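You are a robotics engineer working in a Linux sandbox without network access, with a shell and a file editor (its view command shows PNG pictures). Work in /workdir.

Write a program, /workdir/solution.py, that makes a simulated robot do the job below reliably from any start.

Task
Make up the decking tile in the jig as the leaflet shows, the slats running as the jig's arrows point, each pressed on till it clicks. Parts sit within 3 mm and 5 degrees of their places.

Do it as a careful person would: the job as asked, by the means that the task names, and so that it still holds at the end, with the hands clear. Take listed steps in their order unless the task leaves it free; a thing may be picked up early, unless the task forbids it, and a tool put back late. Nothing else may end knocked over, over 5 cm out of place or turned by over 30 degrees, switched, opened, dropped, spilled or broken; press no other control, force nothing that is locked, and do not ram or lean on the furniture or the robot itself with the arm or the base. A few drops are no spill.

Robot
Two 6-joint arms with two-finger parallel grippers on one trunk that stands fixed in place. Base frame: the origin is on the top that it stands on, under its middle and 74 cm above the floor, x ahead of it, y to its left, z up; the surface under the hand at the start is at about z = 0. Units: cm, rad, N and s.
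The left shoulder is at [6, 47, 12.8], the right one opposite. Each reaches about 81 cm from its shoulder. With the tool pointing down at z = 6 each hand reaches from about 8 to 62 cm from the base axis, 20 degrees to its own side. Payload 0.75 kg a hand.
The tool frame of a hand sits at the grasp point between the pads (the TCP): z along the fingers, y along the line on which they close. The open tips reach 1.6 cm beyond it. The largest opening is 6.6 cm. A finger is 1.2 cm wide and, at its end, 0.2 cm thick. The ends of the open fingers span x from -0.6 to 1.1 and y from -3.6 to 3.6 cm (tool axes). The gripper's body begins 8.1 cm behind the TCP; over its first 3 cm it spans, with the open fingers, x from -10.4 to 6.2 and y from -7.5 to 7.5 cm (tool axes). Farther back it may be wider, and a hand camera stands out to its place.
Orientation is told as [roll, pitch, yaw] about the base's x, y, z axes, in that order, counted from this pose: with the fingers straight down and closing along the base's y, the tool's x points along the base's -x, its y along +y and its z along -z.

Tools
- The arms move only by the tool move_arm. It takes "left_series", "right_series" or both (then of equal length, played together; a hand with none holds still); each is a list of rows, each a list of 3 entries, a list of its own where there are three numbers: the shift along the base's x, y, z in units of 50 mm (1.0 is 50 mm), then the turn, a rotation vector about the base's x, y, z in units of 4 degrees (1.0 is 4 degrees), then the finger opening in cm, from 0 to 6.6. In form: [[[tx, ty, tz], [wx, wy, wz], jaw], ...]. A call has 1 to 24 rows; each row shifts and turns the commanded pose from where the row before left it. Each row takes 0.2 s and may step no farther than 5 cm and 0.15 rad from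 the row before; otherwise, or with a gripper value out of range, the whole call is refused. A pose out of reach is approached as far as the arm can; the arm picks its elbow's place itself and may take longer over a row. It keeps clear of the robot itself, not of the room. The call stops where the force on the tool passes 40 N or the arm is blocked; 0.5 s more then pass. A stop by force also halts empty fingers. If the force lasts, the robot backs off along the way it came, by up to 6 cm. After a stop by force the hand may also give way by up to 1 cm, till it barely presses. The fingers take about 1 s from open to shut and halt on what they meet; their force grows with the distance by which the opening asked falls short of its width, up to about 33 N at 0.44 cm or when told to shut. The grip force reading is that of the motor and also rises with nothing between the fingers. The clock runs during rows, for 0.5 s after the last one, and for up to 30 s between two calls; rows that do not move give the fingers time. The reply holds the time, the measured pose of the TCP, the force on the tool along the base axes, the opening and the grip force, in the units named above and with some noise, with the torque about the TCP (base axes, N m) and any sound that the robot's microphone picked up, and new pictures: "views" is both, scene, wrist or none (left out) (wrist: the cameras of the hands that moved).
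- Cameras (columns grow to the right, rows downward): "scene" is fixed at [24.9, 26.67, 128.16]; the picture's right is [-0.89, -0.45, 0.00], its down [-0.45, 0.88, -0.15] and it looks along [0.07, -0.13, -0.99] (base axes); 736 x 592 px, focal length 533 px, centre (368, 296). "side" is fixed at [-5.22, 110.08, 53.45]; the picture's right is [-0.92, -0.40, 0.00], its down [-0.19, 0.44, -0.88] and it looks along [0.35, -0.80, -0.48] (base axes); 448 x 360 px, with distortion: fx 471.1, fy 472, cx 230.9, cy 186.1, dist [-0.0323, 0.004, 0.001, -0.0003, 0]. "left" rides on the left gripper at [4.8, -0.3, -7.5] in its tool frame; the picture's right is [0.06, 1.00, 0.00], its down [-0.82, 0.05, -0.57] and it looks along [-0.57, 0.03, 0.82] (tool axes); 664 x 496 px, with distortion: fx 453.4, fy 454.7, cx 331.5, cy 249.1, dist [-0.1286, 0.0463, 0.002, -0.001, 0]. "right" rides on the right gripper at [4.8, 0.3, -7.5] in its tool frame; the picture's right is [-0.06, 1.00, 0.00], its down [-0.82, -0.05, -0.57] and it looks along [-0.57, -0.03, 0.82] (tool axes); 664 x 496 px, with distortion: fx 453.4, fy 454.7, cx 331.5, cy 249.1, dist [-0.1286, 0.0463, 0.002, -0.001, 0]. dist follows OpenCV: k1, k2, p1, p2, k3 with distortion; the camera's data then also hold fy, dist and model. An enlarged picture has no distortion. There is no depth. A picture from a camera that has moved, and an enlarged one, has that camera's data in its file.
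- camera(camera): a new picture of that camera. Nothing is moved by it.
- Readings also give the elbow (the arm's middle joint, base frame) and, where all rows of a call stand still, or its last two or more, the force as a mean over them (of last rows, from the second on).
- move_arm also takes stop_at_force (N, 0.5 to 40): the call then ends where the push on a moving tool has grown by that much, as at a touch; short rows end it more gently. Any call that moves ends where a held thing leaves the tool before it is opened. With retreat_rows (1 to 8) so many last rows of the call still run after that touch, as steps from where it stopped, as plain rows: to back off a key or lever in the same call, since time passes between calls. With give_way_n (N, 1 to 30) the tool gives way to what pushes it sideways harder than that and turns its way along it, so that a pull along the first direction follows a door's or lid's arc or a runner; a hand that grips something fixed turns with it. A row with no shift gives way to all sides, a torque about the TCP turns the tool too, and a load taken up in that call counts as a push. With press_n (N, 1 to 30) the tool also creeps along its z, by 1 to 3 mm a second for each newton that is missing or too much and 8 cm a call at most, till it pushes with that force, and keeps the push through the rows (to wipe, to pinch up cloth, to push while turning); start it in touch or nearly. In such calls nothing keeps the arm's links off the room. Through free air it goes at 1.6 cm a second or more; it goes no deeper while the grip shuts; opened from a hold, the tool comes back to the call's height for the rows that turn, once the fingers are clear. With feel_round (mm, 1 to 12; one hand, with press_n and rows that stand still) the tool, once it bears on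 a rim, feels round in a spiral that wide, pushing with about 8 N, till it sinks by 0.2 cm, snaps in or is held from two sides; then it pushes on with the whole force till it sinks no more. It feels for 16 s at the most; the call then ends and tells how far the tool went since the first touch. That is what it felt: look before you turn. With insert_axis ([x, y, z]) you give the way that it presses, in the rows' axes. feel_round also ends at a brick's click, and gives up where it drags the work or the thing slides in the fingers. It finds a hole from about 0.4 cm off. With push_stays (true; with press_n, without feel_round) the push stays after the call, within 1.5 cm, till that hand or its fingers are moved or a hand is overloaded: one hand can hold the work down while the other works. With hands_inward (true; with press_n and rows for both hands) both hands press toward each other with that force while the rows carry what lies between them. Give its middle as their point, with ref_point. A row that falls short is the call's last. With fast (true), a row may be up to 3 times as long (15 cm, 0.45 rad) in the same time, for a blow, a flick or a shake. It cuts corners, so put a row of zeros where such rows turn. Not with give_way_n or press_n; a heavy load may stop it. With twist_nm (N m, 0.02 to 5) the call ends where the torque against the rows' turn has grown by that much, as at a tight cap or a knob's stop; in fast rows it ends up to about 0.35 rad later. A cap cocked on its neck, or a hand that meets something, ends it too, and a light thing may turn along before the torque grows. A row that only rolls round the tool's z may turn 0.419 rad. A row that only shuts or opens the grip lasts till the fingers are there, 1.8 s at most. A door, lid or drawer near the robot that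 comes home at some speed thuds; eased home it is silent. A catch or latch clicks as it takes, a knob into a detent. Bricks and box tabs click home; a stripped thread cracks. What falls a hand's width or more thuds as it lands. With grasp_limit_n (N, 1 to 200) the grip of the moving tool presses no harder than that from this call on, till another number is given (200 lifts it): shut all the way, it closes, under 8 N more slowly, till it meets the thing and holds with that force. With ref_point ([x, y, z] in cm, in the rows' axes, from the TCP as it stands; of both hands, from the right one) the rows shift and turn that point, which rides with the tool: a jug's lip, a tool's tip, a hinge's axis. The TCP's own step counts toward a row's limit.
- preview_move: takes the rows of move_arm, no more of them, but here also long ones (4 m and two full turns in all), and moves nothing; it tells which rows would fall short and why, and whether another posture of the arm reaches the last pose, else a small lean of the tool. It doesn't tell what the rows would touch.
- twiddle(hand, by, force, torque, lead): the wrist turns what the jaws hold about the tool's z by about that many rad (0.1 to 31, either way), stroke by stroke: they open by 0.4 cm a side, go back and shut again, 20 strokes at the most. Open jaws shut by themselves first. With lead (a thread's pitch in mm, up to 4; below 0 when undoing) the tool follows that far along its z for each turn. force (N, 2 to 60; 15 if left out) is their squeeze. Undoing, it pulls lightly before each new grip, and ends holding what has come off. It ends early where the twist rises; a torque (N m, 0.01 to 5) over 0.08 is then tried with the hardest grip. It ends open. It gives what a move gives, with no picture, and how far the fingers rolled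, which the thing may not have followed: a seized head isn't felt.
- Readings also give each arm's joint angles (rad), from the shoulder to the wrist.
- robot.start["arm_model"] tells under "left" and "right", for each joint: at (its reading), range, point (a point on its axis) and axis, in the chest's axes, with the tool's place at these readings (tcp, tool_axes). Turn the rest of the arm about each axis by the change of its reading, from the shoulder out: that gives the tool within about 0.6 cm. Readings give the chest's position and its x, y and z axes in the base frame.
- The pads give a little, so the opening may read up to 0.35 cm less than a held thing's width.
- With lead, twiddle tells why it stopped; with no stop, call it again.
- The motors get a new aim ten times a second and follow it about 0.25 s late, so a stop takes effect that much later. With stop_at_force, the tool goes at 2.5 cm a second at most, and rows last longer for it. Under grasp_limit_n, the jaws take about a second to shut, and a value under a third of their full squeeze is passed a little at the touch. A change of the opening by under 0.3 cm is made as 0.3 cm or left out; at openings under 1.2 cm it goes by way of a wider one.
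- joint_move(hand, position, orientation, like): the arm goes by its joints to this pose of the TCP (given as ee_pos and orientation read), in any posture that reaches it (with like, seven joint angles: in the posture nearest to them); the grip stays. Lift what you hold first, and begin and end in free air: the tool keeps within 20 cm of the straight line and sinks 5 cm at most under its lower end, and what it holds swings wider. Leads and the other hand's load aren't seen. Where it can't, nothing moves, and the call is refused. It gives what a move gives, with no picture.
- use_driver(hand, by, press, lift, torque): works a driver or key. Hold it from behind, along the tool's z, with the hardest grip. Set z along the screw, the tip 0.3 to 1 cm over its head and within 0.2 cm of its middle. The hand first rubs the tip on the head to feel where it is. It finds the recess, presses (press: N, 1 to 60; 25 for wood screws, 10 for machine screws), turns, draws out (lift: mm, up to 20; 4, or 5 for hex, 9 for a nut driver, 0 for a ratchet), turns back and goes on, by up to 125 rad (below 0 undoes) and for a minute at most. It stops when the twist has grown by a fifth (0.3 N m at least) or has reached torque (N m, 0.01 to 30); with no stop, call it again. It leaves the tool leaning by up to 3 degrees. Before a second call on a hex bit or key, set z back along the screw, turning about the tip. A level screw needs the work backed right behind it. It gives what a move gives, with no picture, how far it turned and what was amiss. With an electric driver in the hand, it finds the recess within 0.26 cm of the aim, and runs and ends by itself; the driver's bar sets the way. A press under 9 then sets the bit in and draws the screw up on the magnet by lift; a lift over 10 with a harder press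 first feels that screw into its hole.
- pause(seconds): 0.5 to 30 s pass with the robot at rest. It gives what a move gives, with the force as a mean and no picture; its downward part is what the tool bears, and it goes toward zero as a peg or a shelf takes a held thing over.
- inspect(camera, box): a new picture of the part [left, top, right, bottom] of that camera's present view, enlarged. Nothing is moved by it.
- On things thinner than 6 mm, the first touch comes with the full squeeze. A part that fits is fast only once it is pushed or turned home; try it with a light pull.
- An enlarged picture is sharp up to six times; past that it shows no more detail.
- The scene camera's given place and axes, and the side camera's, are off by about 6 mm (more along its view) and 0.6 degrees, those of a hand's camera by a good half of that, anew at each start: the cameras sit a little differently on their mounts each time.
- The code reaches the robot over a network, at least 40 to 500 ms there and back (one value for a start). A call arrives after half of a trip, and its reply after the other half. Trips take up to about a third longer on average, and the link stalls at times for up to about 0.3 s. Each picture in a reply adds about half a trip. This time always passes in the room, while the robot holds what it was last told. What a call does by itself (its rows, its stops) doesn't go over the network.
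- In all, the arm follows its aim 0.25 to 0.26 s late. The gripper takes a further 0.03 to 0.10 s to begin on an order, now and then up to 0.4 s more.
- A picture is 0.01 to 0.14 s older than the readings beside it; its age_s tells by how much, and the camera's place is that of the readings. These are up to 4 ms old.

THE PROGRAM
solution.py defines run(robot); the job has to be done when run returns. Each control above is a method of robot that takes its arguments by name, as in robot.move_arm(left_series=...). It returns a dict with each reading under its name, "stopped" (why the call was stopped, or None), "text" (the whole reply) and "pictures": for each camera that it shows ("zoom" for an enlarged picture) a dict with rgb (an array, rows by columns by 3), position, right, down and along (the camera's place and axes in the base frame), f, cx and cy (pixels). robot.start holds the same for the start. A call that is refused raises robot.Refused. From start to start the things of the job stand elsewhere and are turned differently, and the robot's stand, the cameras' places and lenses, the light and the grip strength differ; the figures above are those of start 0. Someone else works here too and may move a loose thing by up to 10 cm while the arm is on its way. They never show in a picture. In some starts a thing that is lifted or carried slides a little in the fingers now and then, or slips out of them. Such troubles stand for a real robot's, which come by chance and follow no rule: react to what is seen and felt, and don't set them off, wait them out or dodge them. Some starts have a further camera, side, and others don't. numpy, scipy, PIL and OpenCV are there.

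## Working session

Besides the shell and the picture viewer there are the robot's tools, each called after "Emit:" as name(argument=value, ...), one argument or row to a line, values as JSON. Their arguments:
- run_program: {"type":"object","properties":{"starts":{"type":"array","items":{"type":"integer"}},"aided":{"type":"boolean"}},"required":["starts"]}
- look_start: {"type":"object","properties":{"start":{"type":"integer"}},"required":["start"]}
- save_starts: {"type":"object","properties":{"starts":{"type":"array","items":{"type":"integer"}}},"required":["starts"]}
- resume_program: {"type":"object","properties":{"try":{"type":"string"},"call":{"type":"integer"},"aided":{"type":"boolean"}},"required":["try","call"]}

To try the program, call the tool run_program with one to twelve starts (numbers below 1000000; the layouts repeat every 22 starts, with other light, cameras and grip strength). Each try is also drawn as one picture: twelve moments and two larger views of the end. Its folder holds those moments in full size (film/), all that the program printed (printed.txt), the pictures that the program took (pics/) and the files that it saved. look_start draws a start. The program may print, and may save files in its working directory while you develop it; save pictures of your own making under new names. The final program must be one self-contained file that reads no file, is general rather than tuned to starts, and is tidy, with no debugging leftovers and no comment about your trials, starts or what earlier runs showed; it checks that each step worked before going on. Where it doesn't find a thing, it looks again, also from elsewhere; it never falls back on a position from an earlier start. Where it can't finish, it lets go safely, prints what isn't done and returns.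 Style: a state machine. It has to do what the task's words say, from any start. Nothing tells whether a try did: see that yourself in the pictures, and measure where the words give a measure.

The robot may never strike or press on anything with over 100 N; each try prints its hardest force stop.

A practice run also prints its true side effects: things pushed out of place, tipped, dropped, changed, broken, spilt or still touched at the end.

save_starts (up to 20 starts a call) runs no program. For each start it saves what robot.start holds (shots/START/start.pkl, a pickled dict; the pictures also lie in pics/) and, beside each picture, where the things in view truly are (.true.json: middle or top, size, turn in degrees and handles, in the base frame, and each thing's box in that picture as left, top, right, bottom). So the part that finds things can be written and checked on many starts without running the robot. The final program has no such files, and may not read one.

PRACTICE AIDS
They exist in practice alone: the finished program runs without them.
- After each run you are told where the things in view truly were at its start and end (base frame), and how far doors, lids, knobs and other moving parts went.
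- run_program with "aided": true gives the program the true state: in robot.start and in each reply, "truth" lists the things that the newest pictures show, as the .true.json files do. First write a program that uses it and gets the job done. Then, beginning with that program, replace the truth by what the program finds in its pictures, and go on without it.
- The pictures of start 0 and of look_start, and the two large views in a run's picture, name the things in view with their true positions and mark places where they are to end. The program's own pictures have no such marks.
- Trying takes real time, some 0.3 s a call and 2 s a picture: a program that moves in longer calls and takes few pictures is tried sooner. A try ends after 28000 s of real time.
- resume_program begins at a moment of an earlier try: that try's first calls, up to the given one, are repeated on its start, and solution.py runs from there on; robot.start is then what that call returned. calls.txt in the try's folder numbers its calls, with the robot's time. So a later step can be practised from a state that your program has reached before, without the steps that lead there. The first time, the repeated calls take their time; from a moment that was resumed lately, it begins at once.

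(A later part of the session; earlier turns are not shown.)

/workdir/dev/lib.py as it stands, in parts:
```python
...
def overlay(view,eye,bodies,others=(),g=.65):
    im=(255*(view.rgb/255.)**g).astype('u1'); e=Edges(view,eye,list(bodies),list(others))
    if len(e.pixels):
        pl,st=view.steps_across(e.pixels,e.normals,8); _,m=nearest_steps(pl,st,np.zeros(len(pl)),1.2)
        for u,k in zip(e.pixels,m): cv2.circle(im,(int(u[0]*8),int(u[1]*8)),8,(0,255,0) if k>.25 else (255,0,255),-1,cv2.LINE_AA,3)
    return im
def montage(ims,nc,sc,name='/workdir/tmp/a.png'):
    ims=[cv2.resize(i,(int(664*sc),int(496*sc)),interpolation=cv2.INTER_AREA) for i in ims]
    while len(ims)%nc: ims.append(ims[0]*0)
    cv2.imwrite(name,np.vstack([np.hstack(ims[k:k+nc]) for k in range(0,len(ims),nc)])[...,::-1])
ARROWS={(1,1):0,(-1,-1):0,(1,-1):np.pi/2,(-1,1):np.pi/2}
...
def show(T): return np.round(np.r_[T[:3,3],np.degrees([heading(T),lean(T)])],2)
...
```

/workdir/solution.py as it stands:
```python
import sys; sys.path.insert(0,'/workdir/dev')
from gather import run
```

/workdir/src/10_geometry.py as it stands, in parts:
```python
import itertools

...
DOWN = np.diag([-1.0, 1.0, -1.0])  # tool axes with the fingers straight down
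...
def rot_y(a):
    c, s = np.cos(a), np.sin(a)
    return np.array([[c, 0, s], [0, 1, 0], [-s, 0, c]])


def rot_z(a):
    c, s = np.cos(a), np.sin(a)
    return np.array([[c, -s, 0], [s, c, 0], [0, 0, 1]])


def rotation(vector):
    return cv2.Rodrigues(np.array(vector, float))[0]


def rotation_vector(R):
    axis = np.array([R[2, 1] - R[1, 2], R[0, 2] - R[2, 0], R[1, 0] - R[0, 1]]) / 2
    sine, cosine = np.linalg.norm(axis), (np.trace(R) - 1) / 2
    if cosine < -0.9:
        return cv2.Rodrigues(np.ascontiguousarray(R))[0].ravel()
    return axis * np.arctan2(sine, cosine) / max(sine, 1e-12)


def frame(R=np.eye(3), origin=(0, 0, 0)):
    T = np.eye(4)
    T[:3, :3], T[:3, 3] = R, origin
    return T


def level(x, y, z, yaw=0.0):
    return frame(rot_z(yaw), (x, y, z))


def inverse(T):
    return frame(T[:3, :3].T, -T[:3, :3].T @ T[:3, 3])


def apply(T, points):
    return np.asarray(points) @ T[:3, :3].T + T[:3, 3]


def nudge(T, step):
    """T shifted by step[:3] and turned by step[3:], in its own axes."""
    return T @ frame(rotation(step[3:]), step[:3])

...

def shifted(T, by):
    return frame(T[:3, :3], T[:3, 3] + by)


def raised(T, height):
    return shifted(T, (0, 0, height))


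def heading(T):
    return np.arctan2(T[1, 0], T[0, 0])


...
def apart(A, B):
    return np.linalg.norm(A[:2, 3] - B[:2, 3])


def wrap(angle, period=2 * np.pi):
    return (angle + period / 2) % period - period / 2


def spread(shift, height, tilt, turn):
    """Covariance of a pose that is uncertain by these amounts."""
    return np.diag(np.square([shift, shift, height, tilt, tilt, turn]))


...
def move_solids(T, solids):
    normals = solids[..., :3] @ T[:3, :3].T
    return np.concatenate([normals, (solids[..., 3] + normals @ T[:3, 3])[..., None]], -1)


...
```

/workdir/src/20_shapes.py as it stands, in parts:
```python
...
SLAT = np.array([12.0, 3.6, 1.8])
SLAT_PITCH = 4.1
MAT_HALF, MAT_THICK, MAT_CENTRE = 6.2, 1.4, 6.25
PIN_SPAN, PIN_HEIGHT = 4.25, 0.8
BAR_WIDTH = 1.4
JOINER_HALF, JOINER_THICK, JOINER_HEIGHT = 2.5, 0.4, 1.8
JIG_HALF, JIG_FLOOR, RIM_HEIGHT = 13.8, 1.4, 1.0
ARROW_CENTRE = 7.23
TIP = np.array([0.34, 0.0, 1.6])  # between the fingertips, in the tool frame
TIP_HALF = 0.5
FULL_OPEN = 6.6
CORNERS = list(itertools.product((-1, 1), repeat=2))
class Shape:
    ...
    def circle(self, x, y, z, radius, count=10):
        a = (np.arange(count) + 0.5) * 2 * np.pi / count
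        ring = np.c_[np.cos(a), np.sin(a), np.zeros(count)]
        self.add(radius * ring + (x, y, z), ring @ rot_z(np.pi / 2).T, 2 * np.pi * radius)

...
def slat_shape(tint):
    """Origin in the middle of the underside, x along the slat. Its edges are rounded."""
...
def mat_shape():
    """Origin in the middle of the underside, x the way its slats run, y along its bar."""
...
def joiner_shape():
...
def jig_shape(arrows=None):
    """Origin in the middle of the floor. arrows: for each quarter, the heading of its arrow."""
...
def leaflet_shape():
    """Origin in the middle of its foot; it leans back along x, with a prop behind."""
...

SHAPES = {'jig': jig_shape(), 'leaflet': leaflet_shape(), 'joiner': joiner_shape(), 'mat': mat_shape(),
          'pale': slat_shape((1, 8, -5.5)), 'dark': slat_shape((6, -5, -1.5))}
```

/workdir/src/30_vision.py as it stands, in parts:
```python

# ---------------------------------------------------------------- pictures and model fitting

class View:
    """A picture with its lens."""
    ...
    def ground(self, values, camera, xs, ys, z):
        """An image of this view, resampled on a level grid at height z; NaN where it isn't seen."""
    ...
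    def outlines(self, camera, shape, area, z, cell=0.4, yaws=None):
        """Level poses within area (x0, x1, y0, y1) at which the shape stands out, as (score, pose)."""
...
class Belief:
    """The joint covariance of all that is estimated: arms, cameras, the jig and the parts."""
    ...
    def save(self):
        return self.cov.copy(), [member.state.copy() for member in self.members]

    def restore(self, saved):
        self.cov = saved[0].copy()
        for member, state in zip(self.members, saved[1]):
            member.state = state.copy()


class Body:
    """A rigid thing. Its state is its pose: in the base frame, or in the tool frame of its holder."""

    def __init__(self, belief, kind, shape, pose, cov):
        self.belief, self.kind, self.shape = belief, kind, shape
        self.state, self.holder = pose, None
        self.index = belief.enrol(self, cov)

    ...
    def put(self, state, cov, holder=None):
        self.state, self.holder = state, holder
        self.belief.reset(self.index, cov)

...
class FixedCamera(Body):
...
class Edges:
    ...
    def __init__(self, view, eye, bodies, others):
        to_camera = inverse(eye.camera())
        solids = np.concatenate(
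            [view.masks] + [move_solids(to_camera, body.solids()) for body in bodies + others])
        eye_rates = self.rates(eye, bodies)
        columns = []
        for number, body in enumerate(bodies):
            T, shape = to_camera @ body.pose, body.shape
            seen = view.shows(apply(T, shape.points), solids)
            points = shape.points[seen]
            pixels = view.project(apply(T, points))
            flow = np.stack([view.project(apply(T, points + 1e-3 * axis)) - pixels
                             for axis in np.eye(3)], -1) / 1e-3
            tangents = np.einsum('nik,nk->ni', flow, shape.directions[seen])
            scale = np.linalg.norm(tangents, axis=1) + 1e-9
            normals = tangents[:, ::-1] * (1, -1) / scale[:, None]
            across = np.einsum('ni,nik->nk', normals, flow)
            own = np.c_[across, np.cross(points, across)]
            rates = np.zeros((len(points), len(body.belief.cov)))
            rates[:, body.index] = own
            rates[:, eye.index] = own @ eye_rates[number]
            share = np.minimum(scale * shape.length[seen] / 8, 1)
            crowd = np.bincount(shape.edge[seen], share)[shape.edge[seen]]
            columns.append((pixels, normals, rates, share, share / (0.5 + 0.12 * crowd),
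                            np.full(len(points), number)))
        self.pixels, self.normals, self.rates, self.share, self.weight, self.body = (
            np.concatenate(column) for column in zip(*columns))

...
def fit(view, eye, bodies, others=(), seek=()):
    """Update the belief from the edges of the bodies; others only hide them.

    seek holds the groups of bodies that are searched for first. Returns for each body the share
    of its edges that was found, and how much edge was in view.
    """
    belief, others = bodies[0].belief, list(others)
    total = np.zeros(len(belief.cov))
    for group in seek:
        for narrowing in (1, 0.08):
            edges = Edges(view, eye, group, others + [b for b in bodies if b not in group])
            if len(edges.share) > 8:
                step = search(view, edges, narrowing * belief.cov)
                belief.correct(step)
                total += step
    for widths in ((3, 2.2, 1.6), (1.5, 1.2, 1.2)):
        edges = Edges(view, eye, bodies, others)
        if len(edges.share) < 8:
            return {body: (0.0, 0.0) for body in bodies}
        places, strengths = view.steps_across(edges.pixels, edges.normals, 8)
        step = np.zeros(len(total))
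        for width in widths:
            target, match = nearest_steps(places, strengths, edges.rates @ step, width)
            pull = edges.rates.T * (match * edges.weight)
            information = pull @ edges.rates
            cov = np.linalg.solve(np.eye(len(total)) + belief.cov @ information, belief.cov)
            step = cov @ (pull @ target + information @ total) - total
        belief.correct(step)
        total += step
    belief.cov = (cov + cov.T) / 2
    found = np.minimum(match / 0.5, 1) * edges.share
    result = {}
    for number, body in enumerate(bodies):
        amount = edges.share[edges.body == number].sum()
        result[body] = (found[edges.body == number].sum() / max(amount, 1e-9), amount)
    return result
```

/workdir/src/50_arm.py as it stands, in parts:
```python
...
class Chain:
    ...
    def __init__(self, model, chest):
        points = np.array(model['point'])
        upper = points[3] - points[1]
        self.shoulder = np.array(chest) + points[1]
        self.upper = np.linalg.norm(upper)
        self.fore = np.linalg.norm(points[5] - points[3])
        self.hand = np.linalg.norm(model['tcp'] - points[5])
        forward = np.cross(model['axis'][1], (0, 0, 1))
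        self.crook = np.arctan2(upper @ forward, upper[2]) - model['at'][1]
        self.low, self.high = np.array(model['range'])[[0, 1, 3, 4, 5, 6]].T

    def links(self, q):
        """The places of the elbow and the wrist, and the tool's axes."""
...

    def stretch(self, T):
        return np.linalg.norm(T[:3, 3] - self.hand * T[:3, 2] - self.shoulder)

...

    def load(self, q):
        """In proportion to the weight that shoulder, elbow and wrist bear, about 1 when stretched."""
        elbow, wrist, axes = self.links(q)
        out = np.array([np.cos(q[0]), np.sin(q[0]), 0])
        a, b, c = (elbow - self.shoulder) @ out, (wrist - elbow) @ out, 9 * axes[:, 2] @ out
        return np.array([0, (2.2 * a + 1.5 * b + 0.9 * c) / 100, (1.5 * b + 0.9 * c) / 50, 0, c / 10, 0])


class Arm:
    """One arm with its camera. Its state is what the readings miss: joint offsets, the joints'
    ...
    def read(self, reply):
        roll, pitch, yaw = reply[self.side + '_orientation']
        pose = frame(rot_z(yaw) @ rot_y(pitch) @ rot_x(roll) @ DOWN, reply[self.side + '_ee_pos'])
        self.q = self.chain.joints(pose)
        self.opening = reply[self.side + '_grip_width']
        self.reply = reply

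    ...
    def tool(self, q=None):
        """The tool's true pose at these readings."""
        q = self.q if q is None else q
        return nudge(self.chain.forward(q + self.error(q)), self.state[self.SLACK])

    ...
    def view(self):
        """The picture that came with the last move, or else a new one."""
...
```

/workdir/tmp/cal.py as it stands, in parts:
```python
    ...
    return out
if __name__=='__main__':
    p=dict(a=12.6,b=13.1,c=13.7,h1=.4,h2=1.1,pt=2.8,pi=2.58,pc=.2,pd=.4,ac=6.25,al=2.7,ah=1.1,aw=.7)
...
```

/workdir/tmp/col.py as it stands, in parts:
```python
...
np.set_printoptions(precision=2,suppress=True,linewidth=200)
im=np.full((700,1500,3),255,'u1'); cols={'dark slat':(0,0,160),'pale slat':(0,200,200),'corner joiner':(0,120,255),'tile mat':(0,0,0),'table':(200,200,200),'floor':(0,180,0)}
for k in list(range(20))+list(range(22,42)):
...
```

View /workdir/tmp/a.png

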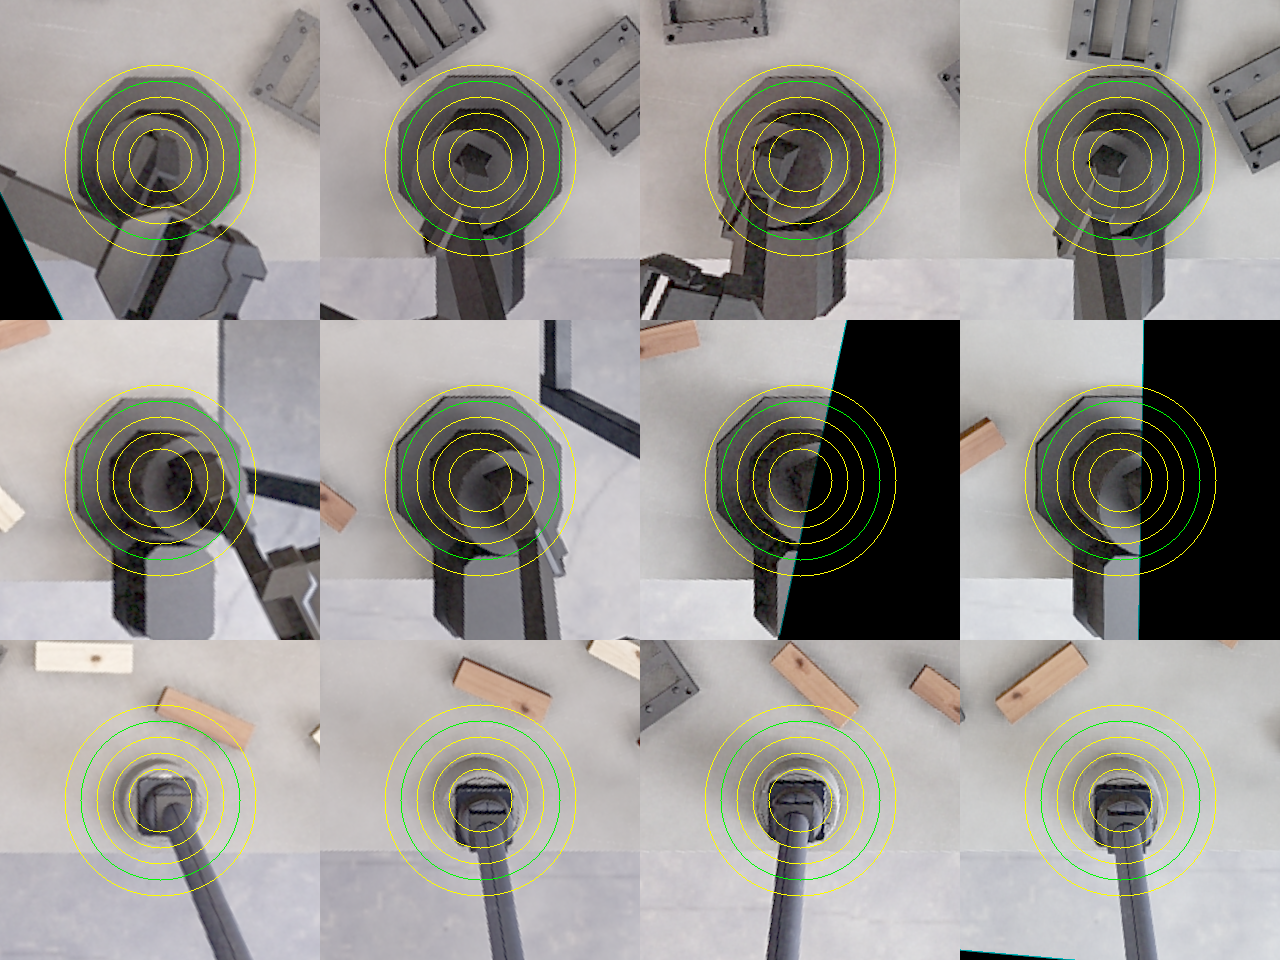

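```bash
cd /workdir; python - <<'E'
import re
p='src/20_shapes.py'; s=open(p).read()
s=s[:s.index("SHAPES = {")]
s+='''def finger_hull(opening):
    """Points on the outside of the fingers, in the tool frame."""
    return np.array([TIP + (x, side * (opening / 2 + y), -back)
                     for back in (0, 1, 2.2, 4) for side in (-1, 1)
                     for x in (-TIP_HALF - 0.28 * back, TIP_HALF + 0.23 * back)
                     for y in (0, 0.17 + 0.375 * back)])


def body_hull():
    """Points on the outside of the gripper's body and its camera, in the tool frame."""
    xs, ys = np.linspace(-10.4, 6.2, 6), np.linspace(-7.5, 7.5, 5)
    face = [(x, y, -8.1) for x in xs for y in ys if x in xs[[0, -1]] or y in ys[[0, -1]]]
    back = [(x, y, -12) for x in xs[[0, -1]] for y in ys[::2]]
    camera = [(x, y, z) for x, z in ((3.1, -8.1), (6.5, -6.3), (7.8, -8.2)) for y in (-2.1, 0, 2.1)]
    knuckles = [(x, y, -4.5) for x in (-2, 2.3) for y in (-5.5, 5.5)]
    return np.array(face + back + camera + knuckles)


def hand_pose(tip, yaw=0.0, pitch=0.0):
    """The tool with its fingertips at tip. At yaw 0 it closes along y and its camera looks along x;
    a negative pitch lays it back so that the fingers point that way too."""
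    return frame(rot_z(yaw) @ rot_y(pitch) @ DOWN, tip) @ frame(origin=-TIP)


class Kind:
    """One kind of part: its model and how it is gripped and let go.

    width is what the fingers grip, opening and release how far they open before and after.
    Heights are over its place: hover clears its neighbours, ready the pins, and at drop it is let go.
    """

    def __init__(self, name, shape, count, width, opening, release, squeeze, tip_height, yaw,
                 pitches, offsets, hover, ready, drop):
        self.name, self.shape, self.count = name, shape, count
        self.width, self.opening, self.release, self.squeeze = width, opening, release, squeeze
        self.hover, self.ready, self.drop = hover, ready, drop
        self.turns = np.array([level(0, 0, 0, 2 * np.pi * k / shape.symmetry) for k in range(shape.symmetry)])
        self.underside = shape.points[shape.points[:, 2] < 0.1][::6]
        grips = [(np.radians(pitch), side * offset) for pitch in pitches for offset in offsets
                 for side in (-1, 1) if side * pitch >= 0 and (offset or side * (pitch or 1) > 0)]
        self.grips = np.array([level(0, 0, 0, yaw) @ hand_pose(
            (offset, 0, tip_height + TIP_HALF * abs(np.sin(pitch))), 0, pitch) for pitch, offset in grips])
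        self.awkward = np.array([0.3 * (pitch / 0.55) ** 2 + 0.05 * offset ** 2 for pitch, offset in grips])


BODY_HULL = body_hull()
SLAT_HANDLING = dict(width=SLAT[1], opening=5.0, release=3.95, squeeze=200, tip_height=0.35, yaw=0,
                     pitches=(20, 10, 0, -10, -20, -30, -38, -44), offsets=(0, 1.5, 3),
                     hover=2.7, ready=1.0, drop=0.35)
JOINER = Kind('joiner', joiner_shape(), 1, width=2 * JOINER_HALF, opening=6.4, release=5.7, squeeze=15,
              tip_height=0.08, yaw=0, pitches=(10, 0, -10, -20, -30), offsets=(0, 1),
              hover=3.0, ready=1.1, drop=0.6)
MAT = Kind('mat', mat_shape(), 4, width=BAR_WIDTH, opening=3.8, release=2.6, squeeze=200,
           tip_height=0.3, yaw=np.pi / 2, pitches=(20, 10, 0, -10, -20, -30, -38), offsets=(0, 1.5, 3),
           hover=3.2, ready=1.7, drop=-0.1)
PALE = Kind('pale slat', slat_shape((-5, 9, -1)), 4, **SLAT_HANDLING)
DARK = Kind('dark slat', slat_shape((6, -5, -1.5)), 8, **SLAT_HANDLING)
KINDS = JOINER, MAT, PALE, DARK  # in the leaflet's order
'''
s=s.replace("JIG_HALF, JIG_FLOOR, RIM_HEIGHT = 13.8, 1.4, 1.0","JIG_HALF, JIG_FLOOR, RIM_HEIGHT, POCKET_DEPTH = 13.8, 1.4, 1.0, 0.5")
s=s.replace("PIN_SPAN, PIN_HEIGHT = 4.25, 0.8","PIN_SPAN, PIN_HEIGHT, SLAT_SEAT = 4.25, 0.8, 1.5")
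open(p,'w').write(s)

p='src/10_geometry.py'; s=open(p).read()
s=s.replace('''def apply(T, points):
    return np.asarray(points) @ T[:3, :3].T + T[:3, 3]
''','''def apply(T, points):
    return np.asarray(points) @ T[:3, :3].T + T[:3, 3]


def apply_each(poses, points):
    return points @ poses[..., :3, :3].swapaxes(-1, -2) + poses[..., None, :3, 3]
''')
s=s.replace('''def shifted(T, by):
    return frame(T[:3, :3], T[:3, 3] + by)
''','''def shifted(T, by):
    return frame(origin=by) @ T
''')
s=s.replace('''def spread(''','''def penalty(margin, ample):
    """0 where the margin is ample, rising to 1 where there is none, and infinite beyond."""
    return np.where(margin < 0, np.inf, np.square(1 - np.minimum(margin / ample, 1)))


def spread(''')
open(p,'w').write(s)

p='src/50_arm.py'; s=open(p).read()
a=s.index("    def stretch(self, T):"); b=s.index("    def load(self, q):")
s=s[:a]+'''    def wrist(self, T):
        """The wrist's place from the shoulder, for one pose of the tool or many."""
        return T[..., :3, 3] - self.hand * T[..., :3, 2] - self.shoulder

    def joints(self, T):
        x, y, z = np.moveaxis(self.wrist(T), -1, 0)
        a, b = self.upper, self.fore
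        d = np.clip(np.sqrt(x * x + y * y + z * z), 1, a + b - 1e-6)
        waist, dip = np.arctan2(y, x), np.arctan2(np.hypot(x, y), z)
        upper = dip - np.arccos((a * a + d * d - b * b) / (2 * a * d)) - self.crook
        fore = dip + np.arccos((b * b + d * d - a * a) / (2 * b * d))
        c, s, cf, sf = np.cos(waist), np.sin(waist), np.cos(fore), np.sin(fore)
        forearm = np.stack([c * cf, s * cf, -sf, -s, c, 0 * c, c * sf, s * sf, cf], -1)
        M = forearm.reshape(*d.shape, 3, 3) @ T[..., :3, :3]
        return np.stack([waist, upper, fore - upper, np.arctan2(M[..., 1, 2], M[..., 0, 2]),
                         np.arccos(np.clip(M[..., 2, 2], -1, 1)), np.arctan2(M[..., 2, 1], -M[..., 2, 0])], -1)

    def margins(self, T):
        """What is left of the reach (cm), of the joints' ranges (rad) and between forearm and mast (cm)."""
        wrist, q = self.wrist(T), self.joints(T)
        flat = wrist[..., :2]
        along = np.clip(flat @ -self.shoulder[:2] / np.square(flat).sum(-1), 0, 1)
        return (self.upper + self.fore - np.linalg.norm(wrist, axis=-1),
                np.minimum(q - self.low, self.high - q).min(-1),
                np.linalg.norm(self.shoulder[:2] + along[..., None] * flat, axis=-1) - 8)

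'''+s[b:]
s=s.replace('''[[0, 1, 3, 4, 5, 6]].T
''','''[[0, 1, 3, 4, 5, 6]].T
        self.low[4] = 0.12  # a wrist that gets straight flips over
''')
open(p,'w').write(s)

p='src/30_vision.py'; s=open(p).read()
s=s.replace('''                            np.full(len(points), number)))
        self.pixels, self.normals, self.rates, self.share, self.weight, self.body = (''','''                            np.full(len(points), number), np.abs(shape.directions[seen]).argmax(1)))
        self.pixels, self.normals, self.rates, self.share, self.weight, self.body, self.axis = (''')
a=s.index("    seek holds the groups"); b=s.index('    belief, others = bodies[0]')
s=s[:a]+'''    seek holds the groups of bodies that are searched for first. Returns for each body the share
    of its edges that was found, lengthwise or crosswise, whichever is less; NaN if it is out of sight.
    """
'''+s[b:]
s=s.replace("return {body: (0.0, 0.0) for body in bodies}","return dict.fromkeys(bodies, np.nan)")
a=s.index("    result = {}\n")
s=s[:a]+'''    result = {}
    for number, body in enumerate(bodies):
        groups = [(edges.body == number) & (edges.axis == axis) for axis in (0, 1)]
        amounts = np.array([edges.share[group].sum() for group in groups])
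        shares = np.array([found[group].sum() for group in groups]) / np.maximum(amounts, 1e-9)
        result[body] = shares.min() if amounts.min() > 1.5 else np.nan
    return result
'''
open(p,'w').write(s)
E
cat > src/60_planner.py <<'E'

# ---------------------------------------------------------------- planning

class Terrain:
    """Height maps of what stands on the table: exact, with a tight margin, and with a wide one.

    Tall things get the wide margin in both.
    """

    CELL, CORNER, SIZE = 0.25, np.array([-30.0, -95.0]), np.array([500, 760])

    def __init__(self, shoulders, low, tall, margin):
        self.exact, high = self.draw(low), self.draw(tall)
        posts = [((0, 0), 3, 4.8), ((0, 0), 99, 2.6)]  # the mast, then the arms' bases
        for shoulder in shoulders:
            posts += [(shoulder[:2], 1.5, 10), (shoulder[:2], 18, 6.5)]
        for centre, height, radius in posts:
            cv2.circle(high, self.cell(np.array(centre))[::-1].tolist(), int(radius / self.CELL), height, -1)
        high = self.widen(high, margin)
        self.tight = np.maximum(self.widen(self.exact, self.CELL), high)
        self.wide = np.maximum(self.widen(self.exact, margin), high)

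    def cell(self, points):
        return np.clip(((points[..., :2] - self.CORNER) / self.CELL + 0.5).astype(int), 0, self.SIZE - 1)

    def widen(self, heights, margin):
        size = 2 * round(margin / self.CELL) + 1
        return cv2.dilate(heights, cv2.getStructuringElement(cv2.MORPH_ELLIPSE, (size, size)))

    def draw(self, bodies):
        heights = np.zeros(self.SIZE, 'f4')
        for body in bodies:
            outline, solids = apply(body.pose, body.shape.points), body.solids().astype('f4')
            (i0, j0), (i1, j1) = self.cell(outline.min(0) - 2), self.cell(outline.max(0) + 2)
            xy = (np.mgrid[i0:i1, j0:j1].transpose(1, 2, 0) * self.CELL + self.CORNER).astype('f4')
            for planes in solids:
                slope = np.where(np.abs(planes[:, 2]) < 1e-6, 1e-6, planes[:, 2])
                z = (planes[:, 3] - xy @ planes[:, :2].T) / slope
                top, bottom = z[..., slope > 0].min(-1), z[..., slope < 0].max(-1)
                heights[i0:i1, j0:j1] = np.maximum(heights[i0:i1, j0:j1], np.where(top > bottom, top, 0))
        return heights

    def height(self, layer, points):
        cells = self.cell(points)
        return layer[cells[..., 0], cells[..., 1]]

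    def gap(self, layer, poses, hull):
        """For each pose, the least height of the hull's points over the layer."""
        points = apply_each(poses, hull)
        return (points[..., 2] - self.height(layer, points)).min(-1)

    def strain(self, arm, tools, lift, opening=None):
        """The cost of each pose of the tool, with room to lift it; infinite where it can't be had.

        The fingers are minded if their opening is given.
        """
        reach, play, mast = np.minimum(arm.chain.margins(tools), arm.chain.margins(raised(tools, lift)))
        cost = penalty(reach - 0.7, 4.5) + 0.5 * penalty(play - 0.1, 0.25) + 0.5 * penalty(mast, 3)
        free = np.isfinite(cost)
        poses = tools[free]
        crowding = (0.5 * penalty(self.gap(self.tight, poses, BODY_HULL) - 0.3, 1.5)
                    + 0.3 * (self.gap(self.wide, poses, BODY_HULL) < 0))
        if opening is not None:
            crowding += np.where(self.gap(self.tight, poses, finger_hull(opening - 0.6)) < -0.05, np.inf, 0)
            crowding += 0.6 * (self.gap(self.tight, poses, finger_hull(opening + 0.3)) < -0.05)
        cost[free] += crowding
        return cost

    def route(self, arm, target, hull):
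        """Readings that take the tool to the target, low over what is in the way; None if there is no way."""
        chain = arm.chain

        def describe(T):
            x, y, _ = chain.wrist(T)
            waist, yaw = np.arctan2(y, x), heading(T @ frame(DOWN))
            tilt = rotation_vector(rot_z(-yaw) @ T[:3, :3] @ DOWN)
            return np.r_[waist, np.hypot(x, y), apply(T, TIP)[2], wrap(yaw - waist), tilt]

        def compose(waist, radius, height, yaw, *tilt):
            R = rot_z(waist + yaw) @ rotation(tilt) @ DOWN
            x, y, _ = chain.shoulder + radius * rot_z(waist)[:, 0] + chain.hand * R[:, 2]
            return frame(R, (x, y, height - R[2] @ TIP))

        start, end = describe(arm.tool()), describe(target)
        change = np.abs(end - start)
        length = np.hypot(change[0] * max(start[1], end[1]), change[1]) + 12 * change[3:].sum()
        t = np.linspace(0, 1, int(length / 3) + 3)
        distance = np.abs(t - t[:, None]) * max(length, 3)
        best, least = None, np.inf
        for (early, late), tuck, arch in itertools.product(((0, 1), (0, 0.5), (0.5, 1)), (0, 4, 10, 20), (0, 8)):
            turn = np.clip((t - early) / (late - early), 0, 1)
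            way = start + (end - start) * np.c_[t, t, t, turn, turn, turn, turn]
            way[:, 1:3] += np.sin(np.pi * t)[:, None] * (-tuck, arch)
            poses = np.array([compose(*station) for station in way])
            need = np.maximum(1.2 - self.gap(self.wide, poses, hull), 0)
            need[[0, -1]] = np.maximum(-self.gap(self.tight, poses[[0, -1]], hull), 0).clip(0, 2)
            lift = (need - 0.7 * distance).max(1)
            poses[:, 2, 3] += lift
            reach, play, mast = np.array(chain.margins(poses))[:, 1:-1].min(1)
            cost = (0.02 * tuck + 0.1 * arch + 0.05 * (late - early < 1) + 0.1 * lift.max()
                    + penalty(reach - 0.4, 1.5) + penalty(play - 0.04, 0.2) + penalty(mast, 2))
            if cost < least:
                best, least = poses, cost
        return None if best is None else [arm.joints(T) for T in (*best, target)]

    def viewpoints(self, arm, point, distances):
        """The poses of the tool from which its camera looks at the point, the easiest first."""
        tools = []
        for yaw, pitch, distance in itertools.product(np.arange(16) * np.pi / 8, (-0.35, 0, 0.3), distances):
            camera = hand_pose((0, 0, 0), yaw, pitch) @ arm.seat
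            tools.append(shifted(camera, point - distance * camera[:3, 2] - camera[:3, 3]) @ inverse(arm.seat))
        tools = np.array(tools)
        cost = self.strain(arm, tools, 2) + penalty(self.gap(self.wide, tools, finger_hull(FULL_OPEN)) - 4, 2)
        order = np.argsort(cost)
        return list(tools[order[cost[order] < 1]])


class Planner:
    """How parts of one kind get to their places, if need be by way of free spots on the table."""

    LIFT = 2.6

    def __init__(self, terrain, arms, kind, goals, surcharges):
        """surcharges: for each goal and arm, an extra cost from earlier failures."""
        self.terrain, self.arms, self.kind = terrain, arms, kind
        self.goals, self.surcharges = np.array(goals), np.array(surcharges)
        yaws = np.arange(0, 2 * np.pi / kind.shape.symmetry - 0.01, np.pi / 8)
        spots = np.tile(np.array([level(0, 0, 0, yaw) for yaw in yaws]), (24, 37, 1, 1, 1))
        spots[..., :2, 3] = np.mgrid[5:65:2.5, -45:46:2.5].transpose(1, 2, 0)[:, :, None]
        spots = spots.reshape(-1, 4, 4)
        self.spots = spots[terrain.gap(terrain.wide, spots, kind.underside) > -0.1]
        at_spots = np.array([self.on_table(arm, self.spots, kind.grips).min(1) + kind.awkward for arm in arms])
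        at_goals = np.array([self.in_jig(arm, kind.grips).min(1) + 3 * kind.awkward for arm in arms])
        self.holding = at_goals.min(1)  # for each arm and grip, the cost of getting a held part home
        for _ in range(2):
            self.from_spots = 1 + (at_spots + self.holding[:, None]).min((0, 2))
            self.holding = np.minimum(self.holding, (1.5 * at_spots + self.from_spots[:, None]).min(1, initial=np.inf))

    def tools(self, poses, grips):
        """The tool's poses, by pose of the part, turn of its symmetry, and grip."""
        return poses[:, None, None] @ self.kind.turns[:, None] @ grips

    def on_table(self, arm, poses, grips, fingers=True):
        return self.terrain.strain(arm, self.tools(poses, grips), self.LIFT, self.kind.opening if fingers else None)

    def in_jig(self, arm, grips):
        cost = self.terrain.strain(arm, self.tools(self.goals, grips), self.kind.hover)
        return 2 * cost + self.surcharges[:, self.arms.index(arm), None, None]

    def pick(self, pose, surcharge=0.0, fingers=True):
        """The best way to take up a part at this pose: (cost, arm, turn, number of the grip)."""
        cost = np.array([self.on_table(arm, pose[None], self.kind.grips, fingers)[0] for arm in self.arms])
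        cost = cost + self.kind.awkward + (self.holding + surcharge)[:, None]
        side, turn, grip = np.unravel_index(cost.argmin(), cost.shape)
        return cost.min(), self.arms[side], self.kind.turns[turn], grip

    def deliver(self, arm, grip, origin, awkward):
        """Where a part that is held so goes next, the best first: (number of the goal or None, pose)."""
        in_jig = self.in_jig(arm, grip[None])[..., 0] + 3 * awkward
        on_table = 1.5 * (self.on_table(arm, self.spots, grip[None])[..., 0] + awkward)
        poses = np.concatenate([self.goals, self.spots])[:, None] @ self.kind.turns
        cost = np.concatenate([in_jig, on_table + np.minimum(self.from_spots, 50)[:, None]])
        cost += 0.002 * np.linalg.norm(poses[..., :2, 3] - origin[:2, 3], axis=-1) - 0.03 * poses[..., :2, 0] @ origin[:2, 0]
        best = np.unravel_index(np.argsort(cost, None)[:12], cost.shape)
        return [(i if i < len(self.goals) else None, poses[i, j]) for i, j in zip(*best) if np.isfinite(cost[i, j])]
E
cat > src/70_world.py <<'E'

# ---------------------------------------------------------------- what is known of the table

TABLE = (-8, 88, -78, 78)
FIXED = np.zeros((6, 6))
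FLAT = spread(0.5, 0.02, 0.002, 0.05)  # doubt about a part that lies on the table
PERCHED = spread(0.7, 0.8, 0.12, 0.07)  # and about one that lies on something else


class Part(Body):
    """status is 'lost', 'loose', 'held' or 'fitted'; doubt is that of its pose while it is loose."""

    def __init__(self, belief, kind):
        super().__init__(belief, kind.shape, np.eye(4), FIXED)
        self.kind, self.status, self.doubt = kind, 'lost', FLAT
        self.failures = 0

    def lies(self, pose, doubt):
        self.status, self.doubt = 'loose', doubt
        self.put(pose, FIXED)

    def coincides(self, pose, distance):
        turn = wrap(heading(pose) - heading(self.pose), 2 * np.pi / self.shape.symmetry)
        return apart(pose, self.pose) < distance and abs(turn) < 0.2


class Place:
    """Where a part belongs, on the jig or on another part."""

    def __init__(self, kind, base, offset):
        self.kind, self.base, self.offset = kind, base, offset
        self.failures = collections.Counter()

    @property
    def pose(self):
        return self.base.pose @ self.offset


class World:
    def __init__(self, robot):
        self.robot, self.belief = robot, Belief()
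        self.arms = [Arm(robot, side, self.belief) for side in ('left', 'right')]
        self.camera = FixedCamera(self.belief, None, View(robot.start['pictures']['scene']).given_pose, FIXED)
        self.jig = Body(self.belief, jig_shape(), np.eye(4), FIXED)
        self.leaflet = Body(self.belief, leaflet_shape(), np.eye(4), FIXED)
        self.found = []  # the jig and the leaflet, once they are found
        self.parts = [Part(self.belief, kind) for kind in KINDS for _ in range(kind.count)]
        self.places = []  # those still to be filled

    def having(self, *status):
        return [part for part in self.parts if part.status in status]

    def standing(self):
        return self.found + self.having('loose', 'fitted')

    def terrain(self, margin=1.5, without=()):
        low = [body for body in self.standing() if body is not self.leaflet and body not in without]
        tall = [body for body in self.found if body is self.leaflet]
        return Terrain([arm.chain.shoulder for arm in self.arms], low, tall, margin)

    def scene(self):
        return View(self.robot.camera(camera='scene')['pictures']['scene'])

    def fit(self, view, eye, bodies, seek=(), least=0.6):
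        """Fit the bodies to the view. Unless the first of them is found, nothing is changed."""
        saved = self.belief.save()
        centre = bodies[0].pose
        others = [body for body in self.standing() + self.having('held')
                  if body not in bodies and (apart(body.pose, centre) < 30 or body is self.leaflet)]
        share = fit(view, eye, bodies, others, seek)[bodies[0]]
        if not share >= least:
            self.belief.restore(saved)
        return share >= least

    def find_fixture(self, view, eye, body, height, area, yaws=None):
        """Find the jig or the leaflet."""
        for _, pose in view.outlines(eye.camera(), body.shape, area, height, 0.6, yaws)[:3]:
            body.put(pose, spread(0.5, 0.02, 0.002, 0.04))
            seen = self.fit(view, eye, [body], [[body]])
            body.put(body.pose, FIXED)
            if seen:
                self.found += [] if body in self.found else [body]
                return True
        return False

    def read_arrows(self, view, eye):
        """For each quarter of the jig the heading of its arrow, or None if one of them isn't clear."""
        brightness, arrows = np.log(view.rgb.mean(2) + 6), {}
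        along, across = np.r_[-2.4:-0.8:0.2, 1:2.5:0.2], np.arange(-0.3, 0.31, 0.1)
        for i, j in CORNERS:
            lines = []
            for yaw in (0, np.pi / 2):
                camera = inverse(self.jig.pose @ level(i * ARROW_CENTRE, j * ARROW_CENTRE, 0, yaw)) @ eye.camera()
                lines.append(view.ground(brightness, camera, along, across, 0).min(1).mean())
            if not abs(lines[0] - lines[1]) > 0.15:
                return None
            arrows[i, j] = np.argmin(lines) * np.pi / 2
        return arrows

    def lay_out(self, arrows):
        self.jig.shape = jig_shape(arrows)
        self.places = [Place(JOINER, self.jig, level(0, 0, -POCKET_DEPTH))]
        self.places += [Place(MAT, self.jig, level(i * MAT_CENTRE, j * MAT_CENTRE, 0, yaw))
                        for (i, j), yaw in arrows.items()]

    def fill(self, place, part):
        part.status = 'fitted'
        self.places.remove(place)
        if part.kind is MAT:
            self.places += [Place(DARK if row else PALE, part, level(0, row * SLAT_PITCH, SLAT_SEAT))
                            for row in (-1, 0, 1)]

    def confirm(self, view):
        """Check in the scene picture that the loose parts are still where they were."""
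        for part in self.having('loose'):
            if part.doubt is FLAT:
                part.put(part.pose, spread(0.2, 0.02, 0.002, 0.02))
                seen = self.fit(view, self.camera, [part], least=0.65)
                part.put(part.pose, FIXED)
                if not seen:
                    part.status = 'lost'

    def discover(self, view, eye, area, cell=0.4):
        """Look in this view for the parts that are lost."""
        camera = eye.camera()
        if self.leaflet in self.found:
            view.masks = np.concatenate([view.masks, move_solids(inverse(camera), self.leaflet.solids())])
        kinds = [kind for kind in KINDS if any(part.kind is kind for part in self.having('lost'))]
        candidates = [(score, kind, pose) for kind in kinds
                      for score, pose in view.outlines(camera, kind.shape, area, 0, cell)[:30] if score > 0.45]
        terrain = self.terrain()
        for _, kind, pose in sorted(candidates, key=lambda candidate: -candidate[0]):
            part = next((part for part in self.having('lost') if part.kind is kind), None)
            if part is None or any(other.kind is kind and other.coincides(along_sight(camera, pose, other.pose[2, 3]), 3)
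                                   for other in self.having('loose', 'fitted')):
                continue
            support = terrain.height(terrain.exact, apply(pose, kind.shape.probes[:, 0]))
            perched = np.mean(support > 0.2) > 0.1
            part.put(along_sight(camera, pose, np.percentile(support, 70)) if perched else pose, FLAT)
            if self.fit(view, eye, [part], [[part]], 0.65):
                part.lies(part.pose, PERCHED if perched else FLAT)
            part.put(part.pose, FIXED)


def along_sight(camera, pose, height):
    """The pose, slid along the camera's line of sight to this height."""
    sight = camera[:3, 3] - pose[:3, 3]
    return shifted(pose, sight * (height - pose[2, 3]) / sight[2])
E
sed -i 's/^import itertools$/import collections\nimport enum\nimport itertools/' src/10_geometry.py
python - <<'E'
p='/workdir/src/30_vision.py'; s=open(p).read()
s=s.replace('''    def __init__(self, belief, kind, shape, pose, cov):
        self.belief, self.kind, self.shape = belief, kind, shape''','''    def __init__(self, belief, shape, pose, cov):
        self.belief, self.shape = belief, shape''')
open(p,'w').write(s)
E
cat > tmp/det.py <<'E'
import sys,json; sys.path.insert(0,'/workdir/dev')
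from lib import *
K={'corner joiner':JOINER,'tile mat':MAT,'dark slat':DARK,'pale slat':PALE}
class Fake:
    def __init__(s,n):
        s.start=pickle.load(open(f'/workdir/shots/{n}/start.pkl','rb')); s.d=pickle.load(open(f'/workdir/surv/{n}.pkl','rb'))
        s.truth=[(K[t['name']],level(*t['centre'][:2],0,np.radians(t['yaw']))) for t in s.d['truth']]
    def camera(s,camera): return s.d
def world(n):
    r=Fake(n); w=World(r); v=w.scene()
    a=w.find_fixture(v,w.camera,w.jig,JIG_FLOOR,TABLE); b=w.find_fixture(v,w.camera,w.leaflet,0,(30,85,-45,45),np.radians(np.arange(-40,41,2.5)))
    ar=w.read_arrows(v,w.camera); w.lay_out(ar); w.discover(v,w.camera,TABLE)
    return r,w,v,(a,b,ar==ARROWS or ar)
if __name__=='__main__':
  for s in list(map(int,sys.argv[1:])) or range(20):
    t=time.time(); r,w,v,ok=world(s); t=time.time()-t
    err=[min(apart(T,p.pose) for p in w.having('loose') if p.kind is k) for k,T in r.truth]
    n=len(w.having('loose')); t2=time.time(); w.confirm(v)
    print(s,ok,show(w.jig.pose),show(w.leaflet.pose),n,len(w.having('loose')),sum(p.doubt is PERCHED for p in w.parts),'err %.2f  %.1fs %.1fs'%(max(err),t,time.time()-t2))
    w.robot=None
    for a in w.arms: a.robot=None; a.reply=None
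    pickle.dump(([(KINDS.index(p.kind),p.pose) for p in w.parts],w.jig.pose,w.leaflet.pose),open(f'/workdir/surv/w{s}.pkl','wb'))
E
python tmp/det.py
```

```text
0 (True, False, True) [37.08 10.95  1.39  1.12  0.04] [ 41.4  25.2   0.  -10.    0. ] 17 17 0 err 1.69  2.6s 0.3s
1 (True, False, True) [37.29 10.25  1.4   0.35  0.02] [40.8  0.6  0.  17.5  0. ] 17 17 0 err 0.74  2.4s 0.3s
2 (True, False, True) [37.17 -0.59  1.4   0.28  0.  ] [53.4 41.4  0.   7.5  0. ] 17 17 0 err 1.16  2.5s 0.3s
3 (True, False, True) [36.46 10.75  1.4  -0.12  0.02] [32.4  3.   0.  10.   0. ] 17 17 0 err 1.51  2.8s 0.3s
4 (True, False, True) [39.05  9.82  1.4   0.28  0.02] [ 57.6  -4.2   0.  -37.5   0. ] 17 17 0 err 1.92  2.4s 0.3s
5 (True, False, True) [38.34 10.67  1.39  0.85  0.03] [54.  14.4  0.   5.   0. ] 17 17 0 err 1.88  2.6s 0.3s
6 (True, False, True) [35.59  8.97  1.39 -0.09  0.01] [50.4  4.8  0.   0.   0. ] 17 17 0 err 2.41  2.3s 0.3s
7 (True, False, True) [38.16  9.28  1.4  -0.08  0.04] [55.8  3.6  0.   0.   0. ] 17 17 0 err 1.43  2.1s 0.4s
8 (True, False, True) [38.3   9.98  1.4  -0.15  0.02] [56.4 13.8  0.  -7.5  0. ] 17 17 0 err 1.03  2.4s 0.3s
9 (True, False, True) [37.63  9.43  1.4   0.85  0.03] [36.6 -0.6  0.   5.   0. ] 17 17 0 err 1.31  4.2s 0.4s
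10 (True, False, True) [38.28  8.85  1.4  -0.07  0.02] [30.6 15.   0.  15.   0. ] 17 17 0 err 1.81  2.5s 0.5s
11 (True, False, True) [39.09 -0.11  1.4   0.16  0.01] [73.8 -9.   0.   7.5  0. ] 17 17 0 err 1.88  2.5s 0.3s
12 (True, False, True) [37.38 10.45  1.4   0.81  0.04] [47.4 18.   0.  32.5  0. ] 17 17 0 err 1.05  2.9s 0.3s
13 (True, False, True) [36.55  8.1   1.4  -0.28  0.05] [33.6 -2.4  0.   0.   0. ] 17 17 0 err 2.70  2.8s 0.3s
14 (True, False, True) [35.   -9.9   1.4   0.12  0.05] [ 30.  -16.8   0.    2.5   0. ] 17 17 0 err 3.06  3.2s 0.3s
15 (True, False, True) [37.81 10.38  1.4  -0.16  0.07] [30.   2.4  0.   7.5  0. ] 17 17 0 err 1.07  2.5s 0.2s
16 (True, False, True) [37.17  0.77  1.4   0.2   0.01] [ 30.   19.8   0.  -27.5   0. ] 17 17 0 err 1.23  2.6s 0.4s
17 (True, False, True) [36.48  2.01  1.4   0.33  0.04] [60.  13.8  0.  -2.5  0. ] 17 17 0 err 24.11  6.5s 0.6s
18 (True, False, True) [36.92 -5.9   1.4   0.04  0.02] [51.6 35.4  0.   2.5  0. ] 17 17 0 err 16.97  4.2s 0.4s
19 (True, False, True) [26.49  9.53  1.39 -0.14  0.08] [ 39.  -27.6   0.   -2.5   0. ] 17 17 0 err 1.41  3.1s 0.5s
```

```bash
cd /workdir; sed -i 's/np.abs(shape.directions\[seen\]).argmax(1)))/np.abs(shape.directions[seen] * (2, 2, 1)).argmax(1)))/' src/30_vision.py; python tmp/det.py
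```

```text
0 (True, True, True) [37.08 10.95  1.39  1.12  0.04] [60.25 14.96  0.   -2.73  0.01] 17 17 0 err 1.69  5.4s 0.4s
1 (True, True, True) [37.29 10.25  1.4   0.35  0.02] [57.4   2.29  0.   12.02  0.04] 17 17 0 err 0.74  3.4s 0.4s
2 (True, True, True) [37.17 -0.59  1.4   0.28  0.  ] [59.28 -0.25  0.   -2.27  0.01] 17 17 0 err 1.16  3.1s 0.3s
3 (True, True, True) [36.46 10.75  1.4  -0.12  0.02] [60.84 15.39  0.   -1.46  0.02] 17 17 0 err 1.51  3.2s 0.4s
4 (True, True, True) [39.05  9.82  1.4   0.28  0.02] [62.    9.4   0.   -1.62  0.08] 17 17 0 err 1.92  3.3s 0.3s
5 (True, True, True) [38.34 10.67  1.39  0.85  0.03] [61.63 16.27  0.    2.79  0.05] 17 17 0 err 1.88  3.8s 0.4s
6 (True, True, True) [35.59  8.97  1.39 -0.09  0.01] [58.88  8.49 -0.   -1.58  0.05] 17 17 0 err 2.41  2.8s 0.2s
7 (True, True, True) [38.16  9.28  1.4  -0.08  0.04] [60.91  2.99  0.   -2.16  0.1 ] 17 17 0 err 1.43  3.6s 0.3s
8 (True, True, True) [38.3   9.98  1.4  -0.15  0.02] [61.77 12.95  0.    0.02  0.01] 17 17 0 err 1.03  5.5s 0.5s
9 (True, True, True) [37.63  9.43  1.4   0.85  0.03] [60.64  8.52  0.    2.31  0.1 ] 17 17 0 err 1.31  5.7s 0.6s
10 (True, True, True) [38.28  8.85  1.4  -0.07  0.02] [61.16  3.53 -0.   -1.13  0.05] 17 17 0 err 1.81  3.0s 0.3s
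11 (True, True, True) [39.09 -0.11  1.4   0.16  0.01] [62.97 -5.59  0.    2.12  0.04] 17 17 0 err 1.88  3.1s 0.3s
12 (True, True, True) [37.38 10.45  1.4   0.81  0.04] [59.9  10.68  0.   -0.19  0.02] 17 17 0 err 1.05  4.0s 0.4s
13 (True, True, True) [36.55  8.1   1.4  -0.28  0.05] [59.63  4.25  0.    3.64  0.02] 17 17 0 err 2.70  5.3s 0.3s
14 (True, True, True) [35.   -9.9   1.4   0.12  0.05] [ 58.32 -10.65   0.     1.07   0.05] 17 17 0 err 3.06  2.6s 0.6s
15 (True, True, True) [37.81 10.38  1.4  -0.16  0.07] [61.44  8.32  0.    2.96  0.06] 17 17 0 err 1.07  3.4s 0.3s
16 (True, True, True) [37.17  0.77  1.4   0.2   0.01] [61.4   4.48  0.    0.17  0.04] 17 17 0 err 1.23  4.0s 0.3s
17 (True, True, True) [36.48  2.01  1.4   0.33  0.04] [58.75  8.    0.   -3.42  0.03] 16 16 0 err 24.11  5.5s 0.3s
18 (True, True, True) [36.92 -5.9   1.4   0.04  0.02] [59.96 -6.54  0.    0.42  0.02] 17 17 0 err 1.50  2.7s 0.3s
19 (True, True, True) [26.49  9.53  1.39 -0.14  0.08] [ 46.59   9.    -0.   -10.76   0.04] 17 17 0 err 1.41  2.8s 0.2s
```

```bash
cd /workdir; cat > tmp/d2.py <<'E'
from det import *
ims=[]
for s in (17,4,5,19):
    r,w,v,ok=world(s); v.masks=v.masks[:0]; print([p.kind.name for p in w.having('lost')])
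    for p in w.having('lost'):
        print([(round(float(a),2),show(b).tolist()) for a,b in v.outlines(w.camera.camera(),p.shape,TABLE,0)[:4]],[show(T) for k,T in r.truth if k is p.kind])
    ims.append(overlay(v,w.camera,w.standing()))
montage(ims,2,1.2)
E
python tmp/d2.py
```

```text
['mat']
[(0.86, [61.6, 39.6, 0.0, 45.0, 0.0]), (0.78, [28.0, 48.8, 0.0, 135.0, 0.0]), (0.72, [40.0, 22.8, 0.0, 85.0, 0.0]), (0.69, [62.4, -5.2, 0.0, 85.0, 0.0])] [array([  29.3,   46.9,    0. , -134. ,    0. ]), array([25.5, 21.3,  0. , 76. ,  0. ]), array([ 41.8,  21.8,   0. , -97. ,   0. ]), array([  63.3,   37.6,    0. , -137. ,    0. ])]
[]
[]
[]
```

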